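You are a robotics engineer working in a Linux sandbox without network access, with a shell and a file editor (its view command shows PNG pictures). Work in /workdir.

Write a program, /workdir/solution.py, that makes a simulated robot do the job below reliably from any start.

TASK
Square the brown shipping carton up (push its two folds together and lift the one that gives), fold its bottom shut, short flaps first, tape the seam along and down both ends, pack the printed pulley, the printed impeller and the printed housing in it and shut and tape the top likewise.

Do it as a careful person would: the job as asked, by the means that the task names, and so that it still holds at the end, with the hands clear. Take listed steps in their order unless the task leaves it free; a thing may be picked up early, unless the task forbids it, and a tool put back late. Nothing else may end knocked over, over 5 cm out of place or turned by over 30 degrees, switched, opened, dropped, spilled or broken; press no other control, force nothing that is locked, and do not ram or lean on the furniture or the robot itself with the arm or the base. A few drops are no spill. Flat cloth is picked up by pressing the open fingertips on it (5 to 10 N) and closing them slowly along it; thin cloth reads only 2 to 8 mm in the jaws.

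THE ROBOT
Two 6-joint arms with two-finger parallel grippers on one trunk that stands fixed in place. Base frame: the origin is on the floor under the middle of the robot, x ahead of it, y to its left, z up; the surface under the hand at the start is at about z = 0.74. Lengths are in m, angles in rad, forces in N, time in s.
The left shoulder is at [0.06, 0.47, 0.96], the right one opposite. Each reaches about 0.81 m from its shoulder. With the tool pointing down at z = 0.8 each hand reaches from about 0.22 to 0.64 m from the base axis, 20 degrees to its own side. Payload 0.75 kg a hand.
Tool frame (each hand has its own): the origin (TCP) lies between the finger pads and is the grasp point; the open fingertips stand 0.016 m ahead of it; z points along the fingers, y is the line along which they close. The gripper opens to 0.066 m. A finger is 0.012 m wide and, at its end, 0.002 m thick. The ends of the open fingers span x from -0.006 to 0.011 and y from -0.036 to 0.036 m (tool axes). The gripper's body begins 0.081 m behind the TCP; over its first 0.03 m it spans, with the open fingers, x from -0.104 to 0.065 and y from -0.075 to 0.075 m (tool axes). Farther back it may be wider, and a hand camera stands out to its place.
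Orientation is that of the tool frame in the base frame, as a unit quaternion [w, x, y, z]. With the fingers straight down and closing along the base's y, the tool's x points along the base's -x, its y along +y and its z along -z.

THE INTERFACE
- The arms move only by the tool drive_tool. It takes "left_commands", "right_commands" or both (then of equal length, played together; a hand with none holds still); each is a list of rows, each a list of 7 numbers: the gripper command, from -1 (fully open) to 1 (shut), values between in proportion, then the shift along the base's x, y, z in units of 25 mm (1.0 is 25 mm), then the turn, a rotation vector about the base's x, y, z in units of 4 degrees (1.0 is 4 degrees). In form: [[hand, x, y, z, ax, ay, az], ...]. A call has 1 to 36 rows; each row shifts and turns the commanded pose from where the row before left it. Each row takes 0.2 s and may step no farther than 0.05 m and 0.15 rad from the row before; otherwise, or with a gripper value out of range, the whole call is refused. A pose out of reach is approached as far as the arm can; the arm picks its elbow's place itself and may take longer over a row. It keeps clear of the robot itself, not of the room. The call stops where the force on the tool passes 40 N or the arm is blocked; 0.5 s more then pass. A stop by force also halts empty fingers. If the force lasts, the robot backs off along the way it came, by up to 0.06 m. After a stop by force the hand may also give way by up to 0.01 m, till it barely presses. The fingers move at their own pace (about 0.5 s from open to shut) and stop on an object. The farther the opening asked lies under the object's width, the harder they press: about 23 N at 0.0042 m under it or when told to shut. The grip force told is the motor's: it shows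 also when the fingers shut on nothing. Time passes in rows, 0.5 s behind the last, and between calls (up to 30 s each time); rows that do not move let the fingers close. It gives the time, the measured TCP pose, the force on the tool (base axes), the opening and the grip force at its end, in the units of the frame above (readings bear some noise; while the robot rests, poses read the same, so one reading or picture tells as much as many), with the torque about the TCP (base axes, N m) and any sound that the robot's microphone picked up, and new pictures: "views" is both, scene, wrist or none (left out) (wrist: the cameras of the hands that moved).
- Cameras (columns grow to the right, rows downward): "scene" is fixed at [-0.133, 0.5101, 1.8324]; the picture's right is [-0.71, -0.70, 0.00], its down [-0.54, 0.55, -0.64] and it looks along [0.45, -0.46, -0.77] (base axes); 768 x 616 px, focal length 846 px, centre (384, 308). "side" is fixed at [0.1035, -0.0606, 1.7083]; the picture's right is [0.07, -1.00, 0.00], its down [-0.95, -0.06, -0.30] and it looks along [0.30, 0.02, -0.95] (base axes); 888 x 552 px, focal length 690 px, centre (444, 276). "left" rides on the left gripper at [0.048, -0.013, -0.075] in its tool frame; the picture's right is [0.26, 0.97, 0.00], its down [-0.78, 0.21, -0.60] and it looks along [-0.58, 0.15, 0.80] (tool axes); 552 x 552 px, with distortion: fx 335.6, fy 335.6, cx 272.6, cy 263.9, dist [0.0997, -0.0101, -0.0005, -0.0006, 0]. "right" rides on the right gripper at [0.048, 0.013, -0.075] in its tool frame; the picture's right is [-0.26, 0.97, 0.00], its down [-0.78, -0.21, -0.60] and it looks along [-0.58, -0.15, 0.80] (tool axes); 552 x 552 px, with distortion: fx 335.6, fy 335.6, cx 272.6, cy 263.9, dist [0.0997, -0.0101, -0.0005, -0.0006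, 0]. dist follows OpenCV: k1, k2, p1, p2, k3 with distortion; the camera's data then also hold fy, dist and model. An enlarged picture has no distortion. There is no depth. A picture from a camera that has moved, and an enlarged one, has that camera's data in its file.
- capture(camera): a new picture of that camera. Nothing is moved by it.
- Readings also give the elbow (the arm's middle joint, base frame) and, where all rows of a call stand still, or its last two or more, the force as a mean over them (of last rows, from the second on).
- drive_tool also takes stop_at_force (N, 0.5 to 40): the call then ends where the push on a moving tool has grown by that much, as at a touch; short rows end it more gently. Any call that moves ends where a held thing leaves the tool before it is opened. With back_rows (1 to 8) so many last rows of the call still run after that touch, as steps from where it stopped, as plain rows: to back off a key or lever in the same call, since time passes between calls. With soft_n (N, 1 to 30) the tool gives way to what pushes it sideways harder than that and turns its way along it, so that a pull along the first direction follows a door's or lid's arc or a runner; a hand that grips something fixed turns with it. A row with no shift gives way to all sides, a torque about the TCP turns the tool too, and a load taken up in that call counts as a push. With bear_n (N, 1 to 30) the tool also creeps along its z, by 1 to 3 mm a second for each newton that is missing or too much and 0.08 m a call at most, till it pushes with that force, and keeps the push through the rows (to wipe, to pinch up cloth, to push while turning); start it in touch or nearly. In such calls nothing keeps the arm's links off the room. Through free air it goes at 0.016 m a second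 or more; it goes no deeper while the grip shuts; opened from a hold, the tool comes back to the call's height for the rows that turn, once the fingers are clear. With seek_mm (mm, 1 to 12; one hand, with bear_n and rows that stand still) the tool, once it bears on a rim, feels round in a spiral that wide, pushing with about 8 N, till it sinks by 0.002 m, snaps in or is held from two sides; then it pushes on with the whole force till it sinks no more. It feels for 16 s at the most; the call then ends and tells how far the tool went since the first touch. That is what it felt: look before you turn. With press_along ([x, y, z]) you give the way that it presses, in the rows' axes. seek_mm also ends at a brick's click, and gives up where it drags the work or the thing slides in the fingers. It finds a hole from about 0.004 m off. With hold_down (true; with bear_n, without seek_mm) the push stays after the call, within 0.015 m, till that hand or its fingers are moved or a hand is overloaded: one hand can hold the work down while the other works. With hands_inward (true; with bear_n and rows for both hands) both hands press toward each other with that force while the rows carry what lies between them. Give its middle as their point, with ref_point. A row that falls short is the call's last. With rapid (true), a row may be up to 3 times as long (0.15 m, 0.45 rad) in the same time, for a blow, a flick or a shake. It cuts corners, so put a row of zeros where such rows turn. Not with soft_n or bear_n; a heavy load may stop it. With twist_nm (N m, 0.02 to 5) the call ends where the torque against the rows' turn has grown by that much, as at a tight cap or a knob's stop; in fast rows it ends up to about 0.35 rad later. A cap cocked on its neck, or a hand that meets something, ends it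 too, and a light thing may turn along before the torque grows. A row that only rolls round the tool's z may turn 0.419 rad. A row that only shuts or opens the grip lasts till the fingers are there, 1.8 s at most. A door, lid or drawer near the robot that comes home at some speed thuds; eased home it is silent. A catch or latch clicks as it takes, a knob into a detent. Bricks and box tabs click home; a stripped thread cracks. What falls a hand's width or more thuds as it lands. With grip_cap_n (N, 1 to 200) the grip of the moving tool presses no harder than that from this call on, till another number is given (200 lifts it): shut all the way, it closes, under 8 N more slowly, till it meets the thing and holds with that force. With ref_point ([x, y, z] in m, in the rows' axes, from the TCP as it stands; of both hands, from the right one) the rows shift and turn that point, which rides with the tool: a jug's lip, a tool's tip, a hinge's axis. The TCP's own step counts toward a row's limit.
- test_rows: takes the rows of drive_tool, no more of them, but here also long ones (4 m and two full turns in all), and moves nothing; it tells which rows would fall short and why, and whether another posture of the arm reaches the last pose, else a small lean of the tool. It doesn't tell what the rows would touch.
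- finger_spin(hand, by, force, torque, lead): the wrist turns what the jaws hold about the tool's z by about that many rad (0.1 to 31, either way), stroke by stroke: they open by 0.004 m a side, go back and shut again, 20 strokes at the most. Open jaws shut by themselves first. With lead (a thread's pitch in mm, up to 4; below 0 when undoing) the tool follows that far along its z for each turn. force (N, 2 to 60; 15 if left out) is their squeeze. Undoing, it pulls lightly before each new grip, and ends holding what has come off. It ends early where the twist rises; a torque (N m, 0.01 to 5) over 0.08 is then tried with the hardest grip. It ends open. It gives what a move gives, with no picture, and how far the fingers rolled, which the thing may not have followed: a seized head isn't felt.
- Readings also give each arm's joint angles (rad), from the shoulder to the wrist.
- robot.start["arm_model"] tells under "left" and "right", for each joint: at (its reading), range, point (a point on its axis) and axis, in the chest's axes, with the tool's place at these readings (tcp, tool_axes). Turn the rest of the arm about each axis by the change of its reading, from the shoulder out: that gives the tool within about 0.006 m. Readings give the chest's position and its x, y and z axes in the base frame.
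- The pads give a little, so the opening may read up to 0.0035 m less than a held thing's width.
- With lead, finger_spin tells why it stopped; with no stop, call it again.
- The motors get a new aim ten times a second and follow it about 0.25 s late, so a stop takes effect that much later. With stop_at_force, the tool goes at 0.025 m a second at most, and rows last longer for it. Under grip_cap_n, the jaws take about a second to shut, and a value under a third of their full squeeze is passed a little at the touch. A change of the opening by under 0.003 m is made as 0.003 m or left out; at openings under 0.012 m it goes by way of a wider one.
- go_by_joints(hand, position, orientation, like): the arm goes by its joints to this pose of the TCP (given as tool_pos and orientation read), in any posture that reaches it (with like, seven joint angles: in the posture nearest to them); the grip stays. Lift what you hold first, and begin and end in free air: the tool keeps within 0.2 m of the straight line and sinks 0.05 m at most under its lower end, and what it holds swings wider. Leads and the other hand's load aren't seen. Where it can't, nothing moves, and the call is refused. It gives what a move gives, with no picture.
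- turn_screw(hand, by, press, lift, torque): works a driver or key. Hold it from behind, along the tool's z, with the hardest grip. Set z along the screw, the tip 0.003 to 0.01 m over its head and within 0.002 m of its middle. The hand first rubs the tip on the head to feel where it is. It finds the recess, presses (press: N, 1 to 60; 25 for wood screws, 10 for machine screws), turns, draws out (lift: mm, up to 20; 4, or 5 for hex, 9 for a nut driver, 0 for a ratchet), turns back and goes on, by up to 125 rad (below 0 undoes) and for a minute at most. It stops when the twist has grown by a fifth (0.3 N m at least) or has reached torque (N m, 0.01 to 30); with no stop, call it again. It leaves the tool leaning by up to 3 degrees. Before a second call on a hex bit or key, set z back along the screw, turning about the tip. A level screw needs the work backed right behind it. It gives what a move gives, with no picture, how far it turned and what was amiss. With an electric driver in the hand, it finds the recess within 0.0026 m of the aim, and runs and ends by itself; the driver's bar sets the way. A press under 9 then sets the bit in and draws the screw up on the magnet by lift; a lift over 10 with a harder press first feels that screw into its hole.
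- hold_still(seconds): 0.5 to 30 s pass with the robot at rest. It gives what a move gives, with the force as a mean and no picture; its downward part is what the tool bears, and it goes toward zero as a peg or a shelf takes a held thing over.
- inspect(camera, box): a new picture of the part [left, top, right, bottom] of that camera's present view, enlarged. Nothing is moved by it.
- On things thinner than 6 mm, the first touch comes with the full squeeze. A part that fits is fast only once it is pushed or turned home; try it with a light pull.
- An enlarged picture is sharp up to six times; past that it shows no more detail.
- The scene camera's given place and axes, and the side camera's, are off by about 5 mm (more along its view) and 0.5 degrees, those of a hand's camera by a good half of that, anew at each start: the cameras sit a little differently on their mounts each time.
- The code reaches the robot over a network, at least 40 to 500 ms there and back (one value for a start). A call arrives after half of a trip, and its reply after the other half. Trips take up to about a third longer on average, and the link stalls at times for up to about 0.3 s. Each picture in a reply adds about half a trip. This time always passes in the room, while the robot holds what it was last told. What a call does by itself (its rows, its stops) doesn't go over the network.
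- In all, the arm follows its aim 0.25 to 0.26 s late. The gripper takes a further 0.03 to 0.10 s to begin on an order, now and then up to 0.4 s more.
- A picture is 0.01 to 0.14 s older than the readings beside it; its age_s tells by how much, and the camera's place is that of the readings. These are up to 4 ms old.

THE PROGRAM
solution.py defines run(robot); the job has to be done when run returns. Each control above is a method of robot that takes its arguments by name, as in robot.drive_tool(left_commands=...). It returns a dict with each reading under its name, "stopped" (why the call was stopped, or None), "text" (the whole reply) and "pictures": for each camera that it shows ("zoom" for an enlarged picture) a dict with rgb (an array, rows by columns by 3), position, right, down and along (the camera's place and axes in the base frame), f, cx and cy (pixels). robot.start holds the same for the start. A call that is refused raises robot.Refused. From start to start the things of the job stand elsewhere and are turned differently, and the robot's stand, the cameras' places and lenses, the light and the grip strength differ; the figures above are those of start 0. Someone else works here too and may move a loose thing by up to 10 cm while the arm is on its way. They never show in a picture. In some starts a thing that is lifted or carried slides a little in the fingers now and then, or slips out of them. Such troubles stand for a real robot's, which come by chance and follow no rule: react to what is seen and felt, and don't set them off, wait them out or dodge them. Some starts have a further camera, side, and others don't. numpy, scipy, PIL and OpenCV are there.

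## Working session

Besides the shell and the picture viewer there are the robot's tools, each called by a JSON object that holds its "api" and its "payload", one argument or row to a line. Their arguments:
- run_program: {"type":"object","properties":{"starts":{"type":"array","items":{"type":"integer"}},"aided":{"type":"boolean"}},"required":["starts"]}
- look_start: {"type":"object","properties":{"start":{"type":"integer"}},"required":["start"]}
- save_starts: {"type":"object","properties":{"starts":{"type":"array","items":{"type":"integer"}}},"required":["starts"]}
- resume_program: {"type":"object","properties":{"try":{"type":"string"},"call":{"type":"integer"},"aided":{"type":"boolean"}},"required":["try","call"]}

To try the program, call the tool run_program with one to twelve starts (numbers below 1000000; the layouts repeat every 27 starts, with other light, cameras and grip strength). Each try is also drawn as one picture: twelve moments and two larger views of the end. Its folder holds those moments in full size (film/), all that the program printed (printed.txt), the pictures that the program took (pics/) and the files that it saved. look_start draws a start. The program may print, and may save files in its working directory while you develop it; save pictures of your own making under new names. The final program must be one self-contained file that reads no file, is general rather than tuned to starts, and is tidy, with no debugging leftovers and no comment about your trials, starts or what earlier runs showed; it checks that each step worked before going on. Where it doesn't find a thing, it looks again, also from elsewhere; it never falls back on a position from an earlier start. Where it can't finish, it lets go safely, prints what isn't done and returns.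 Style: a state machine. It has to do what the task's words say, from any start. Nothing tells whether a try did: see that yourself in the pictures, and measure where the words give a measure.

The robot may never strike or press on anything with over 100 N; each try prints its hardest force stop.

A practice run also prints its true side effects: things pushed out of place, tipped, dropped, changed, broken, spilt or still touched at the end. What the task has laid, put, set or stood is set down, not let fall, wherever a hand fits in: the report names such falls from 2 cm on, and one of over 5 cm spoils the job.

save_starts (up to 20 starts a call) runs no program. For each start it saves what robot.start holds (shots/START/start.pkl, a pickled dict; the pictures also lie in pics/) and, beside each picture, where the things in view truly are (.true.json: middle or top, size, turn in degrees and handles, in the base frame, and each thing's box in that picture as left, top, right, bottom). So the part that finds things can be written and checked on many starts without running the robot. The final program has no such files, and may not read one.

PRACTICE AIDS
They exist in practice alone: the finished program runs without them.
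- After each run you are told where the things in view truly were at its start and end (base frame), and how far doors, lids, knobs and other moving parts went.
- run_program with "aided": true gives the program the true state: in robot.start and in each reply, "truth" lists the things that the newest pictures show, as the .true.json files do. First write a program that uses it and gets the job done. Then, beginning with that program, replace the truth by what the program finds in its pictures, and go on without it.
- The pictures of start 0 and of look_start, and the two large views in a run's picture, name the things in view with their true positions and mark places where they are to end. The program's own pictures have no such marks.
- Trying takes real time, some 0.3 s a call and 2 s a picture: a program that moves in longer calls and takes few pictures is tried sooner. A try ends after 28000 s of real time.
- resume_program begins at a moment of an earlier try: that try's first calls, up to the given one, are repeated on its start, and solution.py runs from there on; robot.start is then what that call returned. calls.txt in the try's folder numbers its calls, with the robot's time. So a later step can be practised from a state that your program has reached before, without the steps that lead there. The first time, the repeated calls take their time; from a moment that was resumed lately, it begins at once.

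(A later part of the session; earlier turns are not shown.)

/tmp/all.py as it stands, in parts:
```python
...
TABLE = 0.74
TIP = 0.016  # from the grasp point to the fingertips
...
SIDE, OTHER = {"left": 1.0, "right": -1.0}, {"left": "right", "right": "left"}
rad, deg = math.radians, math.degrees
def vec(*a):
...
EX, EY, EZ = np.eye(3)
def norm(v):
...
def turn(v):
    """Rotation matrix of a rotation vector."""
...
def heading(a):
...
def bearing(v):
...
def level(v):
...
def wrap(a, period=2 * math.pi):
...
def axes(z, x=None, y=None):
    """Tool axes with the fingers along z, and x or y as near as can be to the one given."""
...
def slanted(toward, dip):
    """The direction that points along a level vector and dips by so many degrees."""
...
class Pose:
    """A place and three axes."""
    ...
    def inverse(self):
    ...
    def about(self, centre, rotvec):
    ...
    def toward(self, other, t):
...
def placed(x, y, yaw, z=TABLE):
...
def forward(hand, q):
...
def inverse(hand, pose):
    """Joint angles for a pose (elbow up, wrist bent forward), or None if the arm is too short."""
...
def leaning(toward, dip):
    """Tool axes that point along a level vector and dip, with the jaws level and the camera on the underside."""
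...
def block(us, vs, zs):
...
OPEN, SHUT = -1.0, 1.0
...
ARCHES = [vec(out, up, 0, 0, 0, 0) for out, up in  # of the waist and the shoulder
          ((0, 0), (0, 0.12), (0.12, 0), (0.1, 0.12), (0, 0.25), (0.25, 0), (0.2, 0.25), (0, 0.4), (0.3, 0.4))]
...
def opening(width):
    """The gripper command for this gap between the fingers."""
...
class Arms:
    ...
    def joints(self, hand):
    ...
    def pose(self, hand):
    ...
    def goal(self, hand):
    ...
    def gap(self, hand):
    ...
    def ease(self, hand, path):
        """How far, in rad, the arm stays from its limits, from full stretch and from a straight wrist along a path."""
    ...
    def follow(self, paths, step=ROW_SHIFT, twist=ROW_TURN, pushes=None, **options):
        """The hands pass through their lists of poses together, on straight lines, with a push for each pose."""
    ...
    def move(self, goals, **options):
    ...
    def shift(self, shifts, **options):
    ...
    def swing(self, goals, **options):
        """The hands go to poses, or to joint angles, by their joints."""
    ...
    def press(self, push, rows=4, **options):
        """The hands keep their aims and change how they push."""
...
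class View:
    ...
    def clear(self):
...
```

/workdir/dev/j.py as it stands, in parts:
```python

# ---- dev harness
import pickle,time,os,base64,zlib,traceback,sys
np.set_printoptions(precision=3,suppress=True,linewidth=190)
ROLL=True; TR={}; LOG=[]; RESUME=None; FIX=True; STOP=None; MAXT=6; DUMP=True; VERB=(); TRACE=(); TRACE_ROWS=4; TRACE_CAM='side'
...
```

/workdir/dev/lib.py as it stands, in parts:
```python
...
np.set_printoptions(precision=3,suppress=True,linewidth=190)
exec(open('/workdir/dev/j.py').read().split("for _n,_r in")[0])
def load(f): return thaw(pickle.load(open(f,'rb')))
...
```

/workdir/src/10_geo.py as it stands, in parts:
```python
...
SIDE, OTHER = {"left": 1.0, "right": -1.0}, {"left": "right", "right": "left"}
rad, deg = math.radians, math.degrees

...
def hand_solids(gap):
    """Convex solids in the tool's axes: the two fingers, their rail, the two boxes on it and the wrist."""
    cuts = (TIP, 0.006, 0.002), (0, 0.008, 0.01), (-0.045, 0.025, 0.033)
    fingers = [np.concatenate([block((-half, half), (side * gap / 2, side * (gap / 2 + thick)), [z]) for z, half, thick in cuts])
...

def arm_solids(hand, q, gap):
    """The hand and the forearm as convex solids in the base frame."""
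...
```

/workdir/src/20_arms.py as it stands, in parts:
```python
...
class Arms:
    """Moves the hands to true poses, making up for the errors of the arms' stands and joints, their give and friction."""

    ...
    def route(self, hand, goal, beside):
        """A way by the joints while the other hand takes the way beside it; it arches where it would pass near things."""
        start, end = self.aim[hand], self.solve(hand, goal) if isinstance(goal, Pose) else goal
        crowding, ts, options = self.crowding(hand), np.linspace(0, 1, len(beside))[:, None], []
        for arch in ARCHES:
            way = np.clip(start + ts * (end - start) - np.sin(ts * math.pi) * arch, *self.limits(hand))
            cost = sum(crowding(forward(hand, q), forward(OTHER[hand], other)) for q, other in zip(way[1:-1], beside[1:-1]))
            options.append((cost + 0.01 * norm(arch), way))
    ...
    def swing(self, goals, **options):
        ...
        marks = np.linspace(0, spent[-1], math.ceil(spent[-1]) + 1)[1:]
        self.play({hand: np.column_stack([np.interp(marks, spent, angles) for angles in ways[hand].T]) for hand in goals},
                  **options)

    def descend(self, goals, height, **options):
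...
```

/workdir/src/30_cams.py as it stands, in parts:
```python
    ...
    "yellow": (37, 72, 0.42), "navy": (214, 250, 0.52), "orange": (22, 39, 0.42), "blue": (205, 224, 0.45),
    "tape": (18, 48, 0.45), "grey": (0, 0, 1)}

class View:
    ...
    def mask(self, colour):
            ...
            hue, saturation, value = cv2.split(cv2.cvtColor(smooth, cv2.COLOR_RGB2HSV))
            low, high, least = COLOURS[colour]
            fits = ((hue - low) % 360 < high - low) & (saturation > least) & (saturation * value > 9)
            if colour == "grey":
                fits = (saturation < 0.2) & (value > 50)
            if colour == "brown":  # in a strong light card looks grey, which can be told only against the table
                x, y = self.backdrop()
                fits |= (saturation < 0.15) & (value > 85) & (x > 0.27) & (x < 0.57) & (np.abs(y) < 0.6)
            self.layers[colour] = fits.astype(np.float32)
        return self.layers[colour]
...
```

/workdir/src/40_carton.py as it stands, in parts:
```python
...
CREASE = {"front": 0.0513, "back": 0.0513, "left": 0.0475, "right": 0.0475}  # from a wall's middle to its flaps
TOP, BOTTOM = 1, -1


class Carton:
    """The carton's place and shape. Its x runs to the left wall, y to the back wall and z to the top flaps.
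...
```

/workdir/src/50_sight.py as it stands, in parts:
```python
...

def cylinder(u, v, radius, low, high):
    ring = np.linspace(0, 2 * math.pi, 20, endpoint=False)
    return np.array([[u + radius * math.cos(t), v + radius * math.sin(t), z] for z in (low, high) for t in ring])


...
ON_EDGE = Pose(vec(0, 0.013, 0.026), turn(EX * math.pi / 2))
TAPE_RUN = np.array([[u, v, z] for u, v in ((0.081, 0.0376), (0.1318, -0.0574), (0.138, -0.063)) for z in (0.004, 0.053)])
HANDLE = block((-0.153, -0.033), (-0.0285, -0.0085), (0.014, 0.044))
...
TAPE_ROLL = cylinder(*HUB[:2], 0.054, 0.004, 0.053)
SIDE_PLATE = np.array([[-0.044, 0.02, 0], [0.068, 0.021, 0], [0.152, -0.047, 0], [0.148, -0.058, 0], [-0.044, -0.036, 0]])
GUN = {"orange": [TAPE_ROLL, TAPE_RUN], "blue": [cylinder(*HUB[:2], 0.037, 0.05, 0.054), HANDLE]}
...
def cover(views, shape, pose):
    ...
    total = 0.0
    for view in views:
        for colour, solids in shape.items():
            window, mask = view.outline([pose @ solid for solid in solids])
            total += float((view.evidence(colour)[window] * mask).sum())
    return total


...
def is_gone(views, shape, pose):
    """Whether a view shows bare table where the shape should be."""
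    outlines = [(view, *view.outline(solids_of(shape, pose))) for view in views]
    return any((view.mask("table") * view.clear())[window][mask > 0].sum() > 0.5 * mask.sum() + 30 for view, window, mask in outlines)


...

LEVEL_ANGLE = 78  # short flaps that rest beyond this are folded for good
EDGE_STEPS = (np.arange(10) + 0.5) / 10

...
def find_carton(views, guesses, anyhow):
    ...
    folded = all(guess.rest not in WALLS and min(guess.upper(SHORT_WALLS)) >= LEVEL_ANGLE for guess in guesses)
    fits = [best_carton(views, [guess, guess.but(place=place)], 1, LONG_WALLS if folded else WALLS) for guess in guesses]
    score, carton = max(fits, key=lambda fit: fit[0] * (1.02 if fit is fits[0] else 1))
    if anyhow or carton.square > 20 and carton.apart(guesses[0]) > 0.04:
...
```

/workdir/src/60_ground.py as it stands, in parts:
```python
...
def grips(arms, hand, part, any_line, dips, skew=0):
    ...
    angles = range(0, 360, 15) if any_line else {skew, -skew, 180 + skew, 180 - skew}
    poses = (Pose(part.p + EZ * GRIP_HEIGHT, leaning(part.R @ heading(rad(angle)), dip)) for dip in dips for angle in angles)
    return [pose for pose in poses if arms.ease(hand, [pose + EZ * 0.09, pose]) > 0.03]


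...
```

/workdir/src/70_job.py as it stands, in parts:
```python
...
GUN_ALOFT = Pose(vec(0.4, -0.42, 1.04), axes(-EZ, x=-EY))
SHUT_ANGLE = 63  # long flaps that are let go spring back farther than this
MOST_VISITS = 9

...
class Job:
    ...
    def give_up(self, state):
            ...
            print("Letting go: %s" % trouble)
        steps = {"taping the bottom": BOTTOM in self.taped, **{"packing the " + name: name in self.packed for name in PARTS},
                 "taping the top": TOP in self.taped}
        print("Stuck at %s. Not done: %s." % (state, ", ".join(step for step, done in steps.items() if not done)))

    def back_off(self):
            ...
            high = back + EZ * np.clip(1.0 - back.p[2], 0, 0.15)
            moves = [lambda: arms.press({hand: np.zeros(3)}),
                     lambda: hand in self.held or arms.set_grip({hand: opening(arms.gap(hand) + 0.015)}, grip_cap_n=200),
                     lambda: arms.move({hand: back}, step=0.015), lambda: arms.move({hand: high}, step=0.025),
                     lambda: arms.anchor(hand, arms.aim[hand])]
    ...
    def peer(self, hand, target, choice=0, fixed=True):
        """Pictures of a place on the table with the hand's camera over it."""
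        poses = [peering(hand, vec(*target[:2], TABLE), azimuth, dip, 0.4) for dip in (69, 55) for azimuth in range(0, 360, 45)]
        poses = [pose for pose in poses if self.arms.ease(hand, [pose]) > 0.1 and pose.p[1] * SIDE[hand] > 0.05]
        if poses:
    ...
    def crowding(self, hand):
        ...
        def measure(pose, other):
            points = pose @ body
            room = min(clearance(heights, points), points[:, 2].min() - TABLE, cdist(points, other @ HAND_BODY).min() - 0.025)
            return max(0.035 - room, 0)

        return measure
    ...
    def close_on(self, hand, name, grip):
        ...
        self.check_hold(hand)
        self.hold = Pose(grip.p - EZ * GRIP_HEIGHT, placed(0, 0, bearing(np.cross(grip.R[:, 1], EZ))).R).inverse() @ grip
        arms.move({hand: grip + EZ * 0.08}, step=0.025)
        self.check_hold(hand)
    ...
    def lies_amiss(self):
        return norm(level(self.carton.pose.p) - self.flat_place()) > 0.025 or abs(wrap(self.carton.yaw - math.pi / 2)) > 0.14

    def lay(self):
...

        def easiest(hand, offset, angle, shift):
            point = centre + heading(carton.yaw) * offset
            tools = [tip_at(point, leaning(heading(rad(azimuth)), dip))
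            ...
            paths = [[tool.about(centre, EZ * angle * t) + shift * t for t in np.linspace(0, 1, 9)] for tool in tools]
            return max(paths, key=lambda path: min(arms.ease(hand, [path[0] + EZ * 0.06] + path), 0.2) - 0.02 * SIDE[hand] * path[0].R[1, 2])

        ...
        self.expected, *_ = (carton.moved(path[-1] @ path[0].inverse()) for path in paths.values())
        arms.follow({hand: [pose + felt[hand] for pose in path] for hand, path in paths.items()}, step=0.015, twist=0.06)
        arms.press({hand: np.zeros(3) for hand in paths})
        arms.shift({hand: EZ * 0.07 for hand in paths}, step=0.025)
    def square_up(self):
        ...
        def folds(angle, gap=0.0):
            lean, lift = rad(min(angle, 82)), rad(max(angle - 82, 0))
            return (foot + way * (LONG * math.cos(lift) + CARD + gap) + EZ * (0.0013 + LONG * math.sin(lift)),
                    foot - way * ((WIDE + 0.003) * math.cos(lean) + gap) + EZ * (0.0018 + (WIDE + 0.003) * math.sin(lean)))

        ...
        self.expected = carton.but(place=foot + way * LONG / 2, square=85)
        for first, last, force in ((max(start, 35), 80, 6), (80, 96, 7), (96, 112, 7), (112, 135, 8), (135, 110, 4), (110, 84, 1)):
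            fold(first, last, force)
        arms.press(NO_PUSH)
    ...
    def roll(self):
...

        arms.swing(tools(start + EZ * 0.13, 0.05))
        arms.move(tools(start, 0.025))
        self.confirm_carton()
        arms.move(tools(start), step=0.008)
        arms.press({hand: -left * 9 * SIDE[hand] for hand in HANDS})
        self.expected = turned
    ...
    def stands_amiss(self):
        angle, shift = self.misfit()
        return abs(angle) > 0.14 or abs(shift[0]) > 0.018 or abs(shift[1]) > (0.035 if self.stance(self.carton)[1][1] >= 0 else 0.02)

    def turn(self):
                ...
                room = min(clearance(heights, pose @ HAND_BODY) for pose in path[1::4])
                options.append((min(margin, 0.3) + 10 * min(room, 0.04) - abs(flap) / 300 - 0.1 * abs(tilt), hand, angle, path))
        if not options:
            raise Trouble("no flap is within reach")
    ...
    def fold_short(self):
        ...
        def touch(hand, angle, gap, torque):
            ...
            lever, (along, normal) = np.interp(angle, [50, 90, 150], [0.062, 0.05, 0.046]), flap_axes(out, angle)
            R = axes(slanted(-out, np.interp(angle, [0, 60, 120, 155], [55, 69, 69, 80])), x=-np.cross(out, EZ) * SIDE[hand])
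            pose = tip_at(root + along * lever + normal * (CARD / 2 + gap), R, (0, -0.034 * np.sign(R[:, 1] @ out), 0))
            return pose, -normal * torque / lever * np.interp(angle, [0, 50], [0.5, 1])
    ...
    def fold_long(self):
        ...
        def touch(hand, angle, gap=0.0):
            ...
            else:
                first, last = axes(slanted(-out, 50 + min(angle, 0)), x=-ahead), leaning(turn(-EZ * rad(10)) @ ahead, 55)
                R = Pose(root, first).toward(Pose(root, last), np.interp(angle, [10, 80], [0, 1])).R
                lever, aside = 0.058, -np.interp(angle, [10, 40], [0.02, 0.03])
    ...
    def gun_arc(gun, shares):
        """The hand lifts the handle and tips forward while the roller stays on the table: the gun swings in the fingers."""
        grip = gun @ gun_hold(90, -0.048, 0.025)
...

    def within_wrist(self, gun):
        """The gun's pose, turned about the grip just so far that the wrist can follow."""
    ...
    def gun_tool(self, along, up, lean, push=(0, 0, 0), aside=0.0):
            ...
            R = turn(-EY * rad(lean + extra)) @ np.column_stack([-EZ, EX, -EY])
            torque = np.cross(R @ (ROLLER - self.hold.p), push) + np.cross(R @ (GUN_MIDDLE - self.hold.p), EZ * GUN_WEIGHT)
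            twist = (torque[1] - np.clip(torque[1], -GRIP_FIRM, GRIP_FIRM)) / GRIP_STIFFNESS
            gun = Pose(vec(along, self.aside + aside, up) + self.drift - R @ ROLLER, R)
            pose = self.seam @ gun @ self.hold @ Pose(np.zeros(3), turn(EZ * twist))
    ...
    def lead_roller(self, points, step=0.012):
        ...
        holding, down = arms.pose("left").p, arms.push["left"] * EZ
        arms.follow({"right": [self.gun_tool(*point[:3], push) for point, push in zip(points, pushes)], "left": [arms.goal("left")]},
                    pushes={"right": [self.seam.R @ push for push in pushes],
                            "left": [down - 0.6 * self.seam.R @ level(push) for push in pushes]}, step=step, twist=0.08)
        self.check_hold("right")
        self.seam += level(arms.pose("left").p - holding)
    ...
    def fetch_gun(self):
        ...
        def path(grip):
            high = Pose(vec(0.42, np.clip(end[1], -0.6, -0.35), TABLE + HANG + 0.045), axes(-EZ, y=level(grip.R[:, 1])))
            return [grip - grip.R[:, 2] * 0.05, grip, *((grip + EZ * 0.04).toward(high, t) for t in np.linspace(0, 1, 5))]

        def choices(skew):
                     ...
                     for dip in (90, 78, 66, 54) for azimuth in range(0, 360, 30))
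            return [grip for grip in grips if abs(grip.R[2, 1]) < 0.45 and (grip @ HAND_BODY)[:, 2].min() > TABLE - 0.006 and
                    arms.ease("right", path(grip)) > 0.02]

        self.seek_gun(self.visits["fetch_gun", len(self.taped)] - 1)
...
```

```bash
cd /workdir && python - <<'E'
exec(open('dev/ed.py').read())
sub(G,"rad, deg = math.radians, math.degrees","rad = math.radians")
span(G,"    cuts = (TIP, 0.006, 0.002)","def arm_solids",'''    def finger(side):
        cuts = (TIP, 0.006, 0.002), (0, 0.008, 0.01), (-0.045, 0.025, 0.033)
        return np.concatenate([block((-half, half), side * (gap / 2 + vec(0, thick)), [z]) for z, half, thick in cuts])

    return [finger(1), finger(-1),
            block((-0.022, 0.022), (-0.078, 0, 0.078), (-0.075, -0.11)),
            block((0.035, 0.065), (-0.03, 0.03), (-0.07, -0.1)),
            block((-0.11, -0.05), (-0.021, 0.021), (-0.085, -0.14)),
            block((-0.03, 0.03), (-0.03, 0.03), (-0.045, -0.2))]


''')
sub(A,'''"""Moves the hands to true poses, making up for the errors of the arms' stands and joints, their give and friction."""''',
'''"""Moves the hands to true poses, making up for the errors, the give and the friction of the joints."""''')
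sub(A,'''"""A way by the joints while the other hand takes the way beside it; it arches where it would pass near things."""''',
'''"""A way by the joints while the other hand takes the way beside it; it arches to keep clear of things."""''')
sub(A,'''        for arch in ARCHES:
''','''        others = [forward(OTHER[hand], q) for q in beside[1:-1]]
        for arch in ARCHES:
''')
sub(A,"cost = sum(crowding(forward(hand, q), forward(OTHER[hand], other)) for q, other in zip(way[1:-1], beside[1:-1]))",
"cost = sum(crowding(forward(hand, q), other) for q, other in zip(way[1:-1], others))")
sub(A,'''        self.play({hand: np.column_stack([np.interp(marks, spent, angles) for angles in ways[hand].T]) for hand in goals},
                  **options)
''','''        tracks = {hand: np.transpose([np.interp(marks, spent, angles) for angles in ways[hand].T]) for hand in goals}
        self.play(tracks, **options)
''')
sub(K,'''    "tape": (18, 48, 0.45), "grey": (0, 0, 1)}''','''    "tape": (18, 48, 0.45)}''')
sub(K,'''            low, high, least = COLOURS[colour]
            fits = ((hue - low) % 360 < high - low) & (saturation > least) & (saturation * value > 9)
            if colour == "grey":
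                fits = (saturation < 0.2) & (value > 50)
''','''            if colour == "grey":
                fits = (saturation < 0.2) & (value > 50)
            else:
                low, high, least = COLOURS[colour]
                fits = ((hue - low) % 360 < high - low) & (saturation > least) & (saturation * value > 9)
''')
sub(S,'''def cylinder(u, v, radius, low, high):
    ring = np.linspace(0, 2 * math.pi, 20, endpoint=False)
    return np.array([[u + radius * math.cos(t), v + radius * math.sin(t), z] for z in (low, high) for t in ring])
''','''def prism(corners, low, high):
    return np.array([[u, v, z] for z in (low, high) for u, v in corners])


def cylinder(u, v, radius, low, high):
    return prism([(u, v) + radius * heading(rad(angle))[:2] for angle in range(0, 360, 18)], low, high)
''')
sub(S,"TAPE_RUN = np.array([[u, v, z] for u, v in ((0.081, 0.0376), (0.1318, -0.0574), (0.138, -0.063)) for z in (0.004, 0.053)])",
"TAPE_RUN = prism([(0.081, 0.0376), (0.1318, -0.0574), (0.138, -0.063)], 0.004, 0.053)")
sub(S,"SIDE_PLATE = np.array([[-0.044, 0.02, 0], [0.068, 0.021, 0], [0.152, -0.047, 0], [0.148, -0.058, 0], [-0.044, -0.036, 0]])",
"SIDE_PLATE = prism([(-0.044, 0.02), (0.068, 0.021), (0.152, -0.047), (0.148, -0.058), (-0.044, -0.036)], 0, 0)")
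sub(S,'''    outlines = [(view, *view.outline(solids_of(shape, pose))) for view in views]
    return any((view.mask("table") * view.clear())[window][mask > 0].sum() > 0.5 * mask.sum() + 30 for view, window, mask in outlines)
''','''    for view in views:
        window, mask = view.outline(solids_of(shape, pose))
        if ((view.mask("table") * view.clear())[window] * mask).sum() > 0.5 * mask.sum() + 30:
            return True
    return False
''')
sub(S,'''    fits = [best_carton(views, [guess, guess.but(place=place)], 1, LONG_WALLS if folded else WALLS) for guess in guesses]
''','''    walls = LONG_WALLS if folded else WALLS
    fits = [best_carton(views, [guess, guess.but(place=place)], 1, walls) for guess in guesses]
''')
sub(S,'''LEVEL_ANGLE = 78  # short flaps that rest beyond this are folded for good
''','')
sub(C,'''TOP, BOTTOM = 1, -1
''','''TOP, BOTTOM = 1, -1
LEVEL_ANGLE = 78  # short flaps that rest beyond this are folded for good
SHUT_ANGLE = 63  # long flaps that are let go spring back farther than this
''')
sub(J,'''SHUT_ANGLE = 63  # long flaps that are let go spring back farther than this
''','')
sub(R,'''    poses = (Pose(part.p + EZ * GRIP_HEIGHT, leaning(part.R @ heading(rad(angle)), dip)) for dip in dips for angle in angles)
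''','''    poses = (Pose(part.p + EZ * GRIP_HEIGHT, leaning(part.R @ heading(rad(angle)), dip))
             for dip in dips for angle in angles)
''')
sub(J,'''        steps = {"taping the bottom": BOTTOM in self.taped, **{"packing the " + name: name in self.packed for name in PARTS},
''','''        steps = {"taping the bottom": BOTTOM in self.taped,
                 **{"packing the " + name: name in self.packed for name in PARTS},
''')
sub(J,'''            moves = [lambda: arms.press({hand: np.zeros(3)}),
                     lambda: hand in self.held or arms.set_grip({hand: opening(arms.gap(hand) + 0.015)}, grip_cap_n=200),
''','''            wider = opening(arms.gap(hand) + 0.015)
            moves = [lambda: arms.press({hand: np.zeros(3)}),
                     lambda: hand in self.held or arms.set_grip({hand: wider}, grip_cap_n=200),
''')
sub(J,'''        poses = [peering(hand, vec(*target[:2], TABLE), azimuth, dip, 0.4) for dip in (69, 55) for azimuth in range(0, 360, 45)]
''','''        target = vec(*target[:2], TABLE)
        poses = [peering(hand, target, azimuth, dip, 0.4) for dip in (69, 55) for azimuth in range(0, 360, 45)]
''')
sub(J,'''            room = min(clearance(heights, points), points[:, 2].min() - TABLE, cdist(points, other @ HAND_BODY).min() - 0.025)
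            return max(0.035 - room, 0)
''','''            between = cdist(points, other @ HAND_BODY).min() - 0.025
            return max(0.035 - min(clearance(heights, points), points[:, 2].min() - TABLE, between), 0)
''')
sub(J,'''        self.hold = Pose(grip.p - EZ * GRIP_HEIGHT, placed(0, 0, bearing(np.cross(grip.R[:, 1], EZ))).R).inverse() @ grip
''','''        part = placed(*grip.p[:2], bearing(np.cross(grip.R[:, 1], EZ)), grip.p[2] - GRIP_HEIGHT)
        self.hold = part.inverse() @ grip
''')
sub(J,'''        return norm(level(self.carton.pose.p) - self.flat_place()) > 0.025 or abs(wrap(self.carton.yaw - math.pi / 2)) > 0.14
''','''        angle, shift = wrap(math.pi / 2 - self.carton.yaw), self.flat_place() - level(self.carton.pose.p)
        return abs(angle) > 0.14 or norm(shift) > 0.025
''')
sub(J,'''        def easiest(hand, offset, angle, shift):
            point''','''        def worth(hand, path):
            return min(arms.ease(hand, [path[0] + EZ * 0.06, *path]), 0.2) - 0.02 * SIDE[hand] * path[0].R[1, 2]

        def easiest(hand, offset, angle, shift):
            point''')
sub(J,"return max(paths, key=lambda path: min(arms.ease(hand, [path[0] + EZ * 0.06] + path), 0.2) - 0.02 * SIDE[hand] * path[0].R[1, 2])",
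"return max(paths, key=lambda path: worth(hand, path))")
sub(J,'''        arms.follow({hand: [pose + felt[hand] for pose in path] for hand, path in paths.items()}, step=0.015, twist=0.06)
''','''        arms.follow({hand: [pose + felt[hand] for pose in paths[hand]] for hand in paths}, step=0.015, twist=0.06)
''')
sub(J,'''            lean, lift = rad(min(angle, 82)), rad(max(angle - 82, 0))
''','''            lean, lift, wide = rad(min(angle, 82)), rad(max(angle - 82, 0)), WIDE + 0.003
''')
sub(J,"foot - way * ((WIDE + 0.003) * math.cos(lean) + gap) + EZ * (0.0018 + (WIDE + 0.003) * math.sin(lean)))",
"foot - way * (wide * math.cos(lean) + gap) + EZ * (0.0018 + wide * math.sin(lean)))")
sub(J,'''        for first, last, force in ((max(start, 35), 80, 6), (80, 96, 7), (96, 112, 7), (112, 135, 8), (135, 110, 4), (110, 84, 1)):
''','''        angles = max(start, 35), 80, 96, 112, 135, 110, 84
        for first, last, force in zip(angles, angles[1:], (6, 7, 7, 8, 4, 1)):
''')
sub(J,'''        return abs(angle) > 0.14 or abs(shift[0]) > 0.018 or abs(shift[1]) > (0.035 if self.stance(self.carton)[1][1] >= 0 else 0.02)
''','''        _, place = self.stance(self.carton)
        return abs(angle) > 0.14 or abs(shift[0]) > 0.018 or abs(shift[1]) > (0.035 if place[1] >= 0 else 0.02)
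''')
sub(J,'''                options.append((min(margin, 0.3) + 10 * min(room, 0.04) - abs(flap) / 300 - 0.1 * abs(tilt), hand, angle, path))
''','''                worth = min(margin, 0.3) + 10 * min(room, 0.04) - abs(flap) / 300 - 0.1 * abs(tilt)
                options.append((worth, hand, angle, path))
''')
sub(J,'''            R = axes(slanted(-out, np.interp(angle, [0, 60, 120, 155], [55, 69, 69, 80])), x=-np.cross(out, EZ) * SIDE[hand])
''','''            dip = np.interp(angle, [0, 60, 120, 155], [55, 69, 69, 80])
            R = axes(slanted(-out, dip), x=-np.cross(out, EZ) * SIDE[hand])
''')
sub(J,'''                first, last = axes(slanted(-out, 50 + min(angle, 0)), x=-ahead), leaning(turn(-EZ * rad(10)) @ ahead, 55)
''','''                first = axes(slanted(-out, 50 + min(angle, 0)), x=-ahead)
                last = leaning(turn(-EZ * rad(10)) @ ahead, 55)
''')
span(J,'''        """The hand lifts the handle and tips forward''',"    def within_wrist",'''        """The hand lifts the handle while the roller stays on the table, so that the gun swings in the fingers."""
        grip = gun @ gun_hold(90, -0.048, 0.025)
        lifts = [gun.R @ vec(1 - math.cos(0.6 * t), 0, math.sin(0.6 * t)) * 0.2 for t in shares]
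        return [grip.about(grip.p, gun.R @ -EY * rad(16 * t)) + lift for t, lift in zip(shares, lifts)]

''')
sub(J,'''            torque = np.cross(R @ (ROLLER - self.hold.p), push) + np.cross(R @ (GUN_MIDDLE - self.hold.p), EZ * GUN_WEIGHT)
''','''            torque = np.cross(R @ (ROLLER - self.hold.p), push)
            torque += np.cross(R @ (GUN_MIDDLE - self.hold.p), EZ * GUN_WEIGHT)
''')
sub(J,'''        arms.follow({"right": [self.gun_tool(*point[:3], push) for point, push in zip(points, pushes)], "left": [arms.goal("left")]},
                    pushes={"right": [self.seam.R @ push for push in pushes],
                            "left": [down - 0.6 * self.seam.R @ level(push) for push in pushes]}, step=step, twist=0.08)
''','''        path = [self.gun_tool(*point[:3], push) for point, push in zip(points, pushes)]
        arms.follow({"right": path, "left": [arms.goal("left")]}, step=step, twist=0.08,
                    pushes={"right": [self.seam.R @ push for push in pushes],
                            "left": [down - 0.6 * self.seam.R @ level(push) for push in pushes]})
''')
sub(J,'''            return [grip - grip.R[:, 2] * 0.05, grip, *((grip + EZ * 0.04).toward(high, t) for t in np.linspace(0, 1, 5))]
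''','''            lift = [(grip + EZ * 0.04).toward(high, t) for t in np.linspace(0, 1, 5)]
            return [grip - grip.R[:, 2] * 0.05, grip, *lift]
''')
sub(J,'''            return [grip for grip in grips if abs(grip.R[2, 1]) < 0.45 and (grip @ HAND_BODY)[:, 2].min() > TABLE - 0.006 and
                    arms.ease("right", path(grip)) > 0.02]
''','''            return [grip for grip in grips if abs(grip.R[2, 1]) < 0.45 and
                    (grip @ HAND_BODY)[:, 2].min() > TABLE - 0.006 and arms.ease("right", path(grip)) > 0.02]
''')
sub('dev/j.py',"# ---- dev harness\n","# ---- dev harness\ndeg=math.degrees\n")
E
grep -n '.\{121,\}' src/*.py; grep -n "deg(" dev/dry.py dev/lib.py | head -3; cat dev/dry.py | head -50
```

```text
dev/dry.py:55:        p=Job.gun_tool(s,along,up,lean,push,aside); R=s.seam.R.T@(p@s.hold.inverse()).R; e=deg(math.atan2(R[0,0],-R[2,0]))-lean
"""Dry run: no physics. Finds exceptions, reach problems and hand-body collisions with the ground."""
exec(open('/workdir/dev/shots.py').read())
import traceback
DENSE=np.concatenate([HAND_BODY,block((0,),(-.034,0,.034),(.016,-.02)),block((-.022,.022),(-.04,.04),(-.075,))])
def carton_gap(C,pts):
    Q=C.panels(); o,u,v=Q[:,0],Q[:,1]-Q[:,0],Q[:,3]-Q[:,0]; d=pts[:,None]-o
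    a=np.clip((d*u).sum(-1)/(u*u).sum(-1),0,1); b=np.clip((d*v).sum(-1)/(v*v).sum(-1),0,1)
    return np.linalg.norm(d-a[...,None]*u-b[...,None]*v,axis=-1).min()
class Refused(Exception): pass
class Bot:
    Refused=Refused
    def __init__(s,st): s.start=st
class DryArms(Arms):
    t=0; worst=None; job=None
    def sync(s):
        r=s.reading=dict(s.reading); r['stopped']=None; r['heard']='snap' if s.job.state=='cut' else 'rip'
        for h in HANDS:
            r[h+'_joint angles']=np.insert(s.aim[h]-s.zero[h],2,0).tolist()
            held=s.job.held.get(h)
            r[h+'_finger_gap']=np.mean(GAPS[held]) if held and s.grip[h]>.9 else max((1-s.grip[h])/2*.066,.002)
    def anchor(s,h,q): s.aim[h]=q; s.sync(); s.t+=2
    swinging=False
    def swing(s,*a,**k):
        s.swinging=True
        try: Arms.swing(s,*a,**k)
        finally: s.swinging=False
    def play(s,tracks,push=None,rest=0,**o):
        n=max(len(t) for t in tracks.values()); s.t+=.2*(n+rest)+.8; J=s.job
        for i in range(n):
            for h,t in tracks.items():
                q=t[min(i,len(t)-1)]; jump=np.abs(q-s.aim[h]).max(); s.aim[h]=q; P=forward(h,q)
                m=min((q-JOINT_RANGE[:,0]).min(),(JOINT_RANGE[:,1]-q).min()); pts=P@HAND_BODY
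                rec=J.rec.setdefault(J.state+('2' if J.taped else ''),dict(lim=9,q5=9,jump=0,table=9,ground=9,hands=9,swing=9))
                if s.swinging and J.carton: rec['swing']=min(rec['swing'],carton_gap(J.expected or J.carton,np.concatenate([P@DENSE]+(solids_of(GUN,P@J.hold.inverse())+[P@J.hold.inverse()@ROLLER[None]] if J.held.get(h)=='gun' else []))))
                rec['lim']=min(rec['lim'],m); rec['q5']=min(rec['q5'],q[4]); rec['jump']=max(rec['jump'],jump)
                rec['table']=min(rec['table'],pts[np.abs(HAND_BODY[:,2])>.02,2].min()-TABLE)
                if J.ground is not None and P.p[2]<1.0: 
                    if J.held.get(h)=='gun': pts=np.concatenate([pts]+solids_of(GUN,P@J.hold.inverse())) if J.state not in('take_gun','return_gun','fetch_gun','lay_gun') else pts
                    rec['ground']=min(rec['ground'],clearance(J.ground.heights,pts))
            a,b=(forward(h,s.aim[h])@HAND_BODY for h in HANDS); rec['hands']=min(rec['hands'],np.linalg.norm(a[:,None]-b,axis=-1).min())
        s.sync()
EXTRA={}
class Dry(Job):
    def __init__(s,n):
        st=pickle.load(open('/workdir/shots/%d/start.pkl'%n,'rb')); Job.__init__(s,Bot(st)); s.arms=DryArms(s.robot,s.crowding); s.arms.job=s; s.V,s.T=shot(n); s.rec={}; s.trail=[]; s.state=None
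    def pictures(s,hands=HANDS,fixed=True): s.arms.t+=.6*(len(hands)+2); return []
    def calibrate(s):
        for h in HANDS:
            s.arms.anchor(h,PARK); s.lookout[h]=lookouts(s.arms,h,vec(s.middle,0,.82),[s.V[k].pose.p for k in s.fixed])
        s.edge=table_edge(list(s.V.values()))
```

```bash
cd /workdir && sed -i 's/^import traceback$/import traceback; deg=math.degrees/' dev/dry.py && export OMP_NUM_THREADS=1 && ls runs/074_start242 | grep -v '\.pkl' ; grep -il "moved\|keeps moving" runs/*/log.txt runs/*/printed.txt 2>/dev/null | head; grep -h "has been moved\|keeps moving" runs/0[67]*/log.txt | sort | uniq -c; timeout 500 python dev/dry.py 3 2>&1 | tail -30
```

```text
calls.txt
film
film.png
log.txt
pics
printed.txt
solution.py
runs/062_start123/log.txt
runs/009_start15/printed.txt
runs/049_start15/printed.txt
      1 turn: the carton has been moved
-- 3 The carton is packed and taped shut.
extra lean {-20: 5, -14: 5, -8: 5, -2: 5, -16: 5, -22: 5, -28: 5, -35: 5, -41: 5} t=875 mid 0.395 shelf 0.34 edge 0.23 depth 0.60 clear lay .. pack pack pack ..
   tape_seam2 {'q5': 0.259}
```

```bash
cd /workdir && cat dev/x_drop.py; cat runs/074_start242/log.txt | grep -v "^  *tape_\|^  *cut\|roller off\|seam shift" | cut -c1-150 | head -90
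```

```text
FIX=False; MAXT=20; ROLL=0
DROPS=[(0,0),(-1.2,0),(-.6,.05)]
def tg(J,tag):
    n=J.robot.n+1; J.robot.capture(camera='scene'); J.robot.capture(camera='side'); t=TR.get('blue tape gun'); print('   ',tag,'#%d'%n,t and t['call']>=n and {k:t[k] for k in('centre','yaw','tilt','foot_top_z','handles')},J.arms.pose('right').p,'g%.1f'%(J.arms.gap('right')*1e3))
def finish(self):
    if not DROPS: return 'done'
    yaw,dz=DROPS.pop(0); self.visits.clear()
    arms=self.arms; gun=self.grip_gun(); self.seat(SEATED)
    arms.follow({"right": self.gun_arc(gun, np.linspace(0.2, 1, 5))}, step=0.016, grip_cap_n=11)
    arms.shift({"right": EZ * 0.05}, step=0.02, rest=3, grip_cap_n=200)
    arms.swing({'right':GUN_ALOFT.about(GUN_ALOFT.p,-EZ*yaw)-EZ*dz}); arms.set_grip({'right':opening(.03)}); raise Trouble('dev drop')
Job.finish=finish
def lay_gun(self,f=Job.lay_gun): tg(self,'hanging'); return f(self)
Job.lay_gun=lay_gun
def lower_gun(self,path,f=Job.lower_gun,**k):
    if self.state=='lay_gun':
        tg(self,'tipped'); self.arms.load['right']=1.5,np.zeros(3)
        for a,b in((0,2),(2,5),(5,8)): self.arms.follow({'right':path[a:b]},step=.012,**k); tg(self,'arc %d'%b); print('      miss',self.arms.miss('right'),self.arms.reading['right_ft_force'])
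        path=path[8:]
    return f(self,path,**k)
Job.lower_gun=lower_gun
>calibrate #0 t=0
>survey #11 t=36
    gun #31 (array([ 474., -518.]), 18.4) | true None
    flat #31 front(420,-235) y89 sq2 | true None d0 
    pulley #31 [505.  96.] err None None  
    impeller #31 [328.   7.] err None None  
    housing #31 [418. 153.] err None None  
    find #36 front(420,-236) y90 sq2 | true None d0 
>clear #36 t=82
    housing #41 [419. 154.] err None None  
    housing #56 [349. 339.] err None None  
    pulley #61 [505.  95.] err None None  
    pulley #75 [429. 359.] err None None  
    impeller #80 [327.   7.] err None None  
    impeller #95 [318. 434.] err None None  
    find #100 front(420,-236) y90 sq2 | true None d0 
>lay #100 t=158
    find #114 front(407,-107) y85 sq2 | true None d0 
>square_up #114 t=179
    find #146 front(408,-49) y83 sq80 | true None d0 
>roll #146 t=227
    find #165 BOT(392,0) y90 sq90 f[1, 0, -2, 0] | true None d0 
>fold_short #165 t=256
    find #183 BOT(393,1) y90 sq88 f[0, 88, -1, 91] | true None d0 
>turn #183 t=289
    find #197 BOT(360,-41) y0 sq87 f[-2, 88, 0, 91] | true None d0 
>fold_long #197 t=316
    fit #218 BOT(356,-40) y0 sq88 f[88, 90, 90, 90] | true None d0 
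>take_gun #218 t=356
    gun #222 (array([ 474., -518.]), 18.4) | true None
>tape_far_wall #239 t=395
>tape_seam #248 t=409
>tape_near_wall #277 t=453
>cut #303 t=489
>return_gun #313 t=503
    gun #323 (array([ 488., -517.]), 17.3) | true None
    find #328 BOT(356,-39) y0 sq88 f[90, 90, 90, 90] | true None d0 
>roll #328 t=532
    find #347 TOP(396,69) y180 sq88 f[0, 0, 0, -1] | true None d0 
>spread #347 t=569
    find #364 TOP(398,70) y180 sq88 f[-46, 0, -47, -1] | true None d0 
>pack #364 t=598
    pulley #369 [429. 359.] err None None  
    pulley #388 [373.  34.] err None None  
    find #393 TOP(398,70) y180 sq88 f[-46, 0, -47, 0] | true None d0 
>pack #393 t=643
    impeller #398 [319. 434.] err None None  
    impeller #416 [390. 108.] err None None  
    find #421 TOP(398,70) y180 sq88 f[-46, 0, -48, 0] | true None d0 
>pack #421 t=688
    housing #426 [349. 339.] err None None  
    housing #446 [422.  39.] err None None  
    find #451 TOP(398,70) y179 sq88 f[-46, 0, -48, -1] | true None d0 
>turn #451 t=735
    find #465 TOP(398,0) y91 sq87 f[-44, -2, -46, 1] | true None d0 
>fold_short #465 t=764
    find #483 TOP(405,2) y91 sq88 f[-44, 89, -46, 90] | true None d0 
>turn #483 t=800
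    find #497 TOP(390,-42) y179 sq88 f[-44, 89, -33, 90] | true None d0 
>fold_long #497 t=829
    fit #518 TOP(388,-44) y179 sq88 f[92, 90, 90, 90] | true None d0 
>take_gun #518 t=872
    gun #522 (array([ 490., -517.]), 16.1) | true None
>tape_far_wall #540 t=914
>tape_seam #549 t=927
>tape_near_wall #578 t=974
>cut #591 t=993
>return_gun #606 t=1014
    gun #616 (array([ 485., -519.]), 16.1) | true None
    find #621 TOP(386,-41) y179 sq88 f[90, 90, 90, 90] | true None d0 
>finish #621 t=1043
The carton is packed and taped shut.
END #622 t=1050 cpu=74 mem=502
```

```bash
cd /workdir && python - <<'E'
import glob,re,numpy as np
for f in sorted(glob.glob('runs/0[5-7]*/log.txt')):
    L=open(f).read().split('\n'); seen={}; out=[]
    if not L[0].startswith('>calibrate'): continue
    for l in L:
        m=re.match(r'\s+(pulley|impeller|housing) #(\d+) \[\s*(-?\d+)\.\s+(-?\d+)\.',l) or re.match(r'\s+(gun) #(\d+) \(array\(\[\s*(-?\d+)\.,\s+(-?\d+)\.',l)
        if m: seen.setdefault(m[1],[]).append((int(m[2]),int(m[3]),int(m[4])))
    for k,v in seen.items():
        if len(v)>1 and np.hypot(v[1][1]-v[0][1],v[1][2]-v[0][2])>12: out.append((k,v[:3]))
    print(f.split('/')[1],out) if out else None
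E
grep -h "MISSEEN" runs/0[67]*/log.txt | head -5
```

```text
    find #438 TOP(456,63) y-173 sq92 f[-4, 0, 3, -2] | true BOT(454,73) y8 sq88 f[90, 91, 90, 92] d72 MISSEEN
    follow #441 TOP(456,61) y-173 sq92 f[-4, 0, 3, -2] | true BOT(454,73) y8 sq88 f[90, 91, 90, 92] d72 MISSEEN
    find #452 TOP(509,61) y-180 sq93 f[-6, -1, 7, -2] | true BOT(507,75) y0 sq88 f[90, 91, 90, 92] d75 MISSEEN
    follow #455 TOP(509,60) y-180 sq93 f[-6, -1, 7, -2] | true BOT(507,75) y0 sq88 f[90, 91, 90, 92] d75 MISSEEN
    find #466 TOP(534,45) y-181 sq94 f[-3, 4, 2, -2] | true BOT(530,55) y-0 sq88 f[90, 91, 90, 92] d78 MISSEEN
```

```bash
cd /workdir && python - <<'E'
exec(open('dev/ed.py').read())
sub(J,'''        arms.swing(tools(start + EZ * 0.13, 0.05))
        arms.move(tools(start, 0.025))
        self.confirm_carton()
''','''        arms.swing(tools(start + EZ * 0.13, 0.05))
        self.confirm_carton()
        arms.move(tools(start, 0.025))
        self.confirm_carton()
''')
E
cat > dev/x_test.py <<'E'
FIX=False; MAXT=22; ROLL=0
def STOP(J,name):
    return name!='choose' and J.visits[name,len(J.taped)]>7
_init=Job.__init__
def init(self,robot):
    global RNG,TODO
    seed=int(abs(robot.start['left_tool_pos'][0])*1e4)+int(abs(robot.start['right_tool_pos'][1])*1e4); RNG=np.random.default_rng(seed)
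    _init(self,robot); noside=RNG.random()<.55
    if noside: self.fixed=['scene']
    TODO=set(RNG.choice(['lay','square_up','roll0','roll1','turn0','turn1','fold_short0','fold_long1','spread1','pack1'],3,replace=False).tolist())|{'part0','part1'}|set(RNG.choice(['drop0','drop1','dropin'],2,replace=False).tolist())
    print('TEST noside',noside,sorted(TODO))
Job.__init__=init
def offset(lo=.04,hi=.09): return heading(RNG.uniform(0,6.28))*RNG.uniform(lo,hi)
def due(key):
    if key in TODO: TODO.discard(key); return True
for _name in 'lay square_up roll turn fold_short fold_long spread pack'.split():
    def _w(self,f=getattr(Job,_name),name=_name):
        if due(name) or due(name+str(len(self.taped))):
            d=offset(); d[0]=np.clip(d[0],-.03,.03); print('TEST carton belief',d); self.carton=self.carton.but(place=self.carton.pose.p+d)
        return f(self)
    setattr(Job,_name,_w)
def pick(self,hand,name,choices,f=Job.pick):
    k=str(len(self.taped))
    if due('part'+k):
        p,a=self.parts[name]
        for _ in range(20):
            d=offset(); self.parts[name]=(p+d,a)
            if choices(): break
        print('TEST part belief',name,d)
        return f(self,hand,name,choices)
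    r=f(self,hand,name,choices)
    if r is not None and due('drop'+k):
        print('TEST drop',name); self.arms.shift({hand:vec(0,-.03*SIDE[hand],.01)}); self.arms.set_grip({hand:OPEN}); self.arms.set_grip({hand:SHUT})
    return r
Job.pick=pick
def confirm(self,f=Job.confirm_carton):
    f(self)
    if self.state=='pack' and self.packed and due('dropin'):
        print('TEST drop in',self.held); self.arms.shift({'left':-EZ*.07}); self.arms.set_grip({'left':opening(self.arms.gap('left')+.008)}); self.arms.set_grip({'left':SHUT})
Job.confirm_carton=confirm
E
dev/mk.sh src/*.py dev/j.py dev/x_test.py
```

```text
(no output)
```

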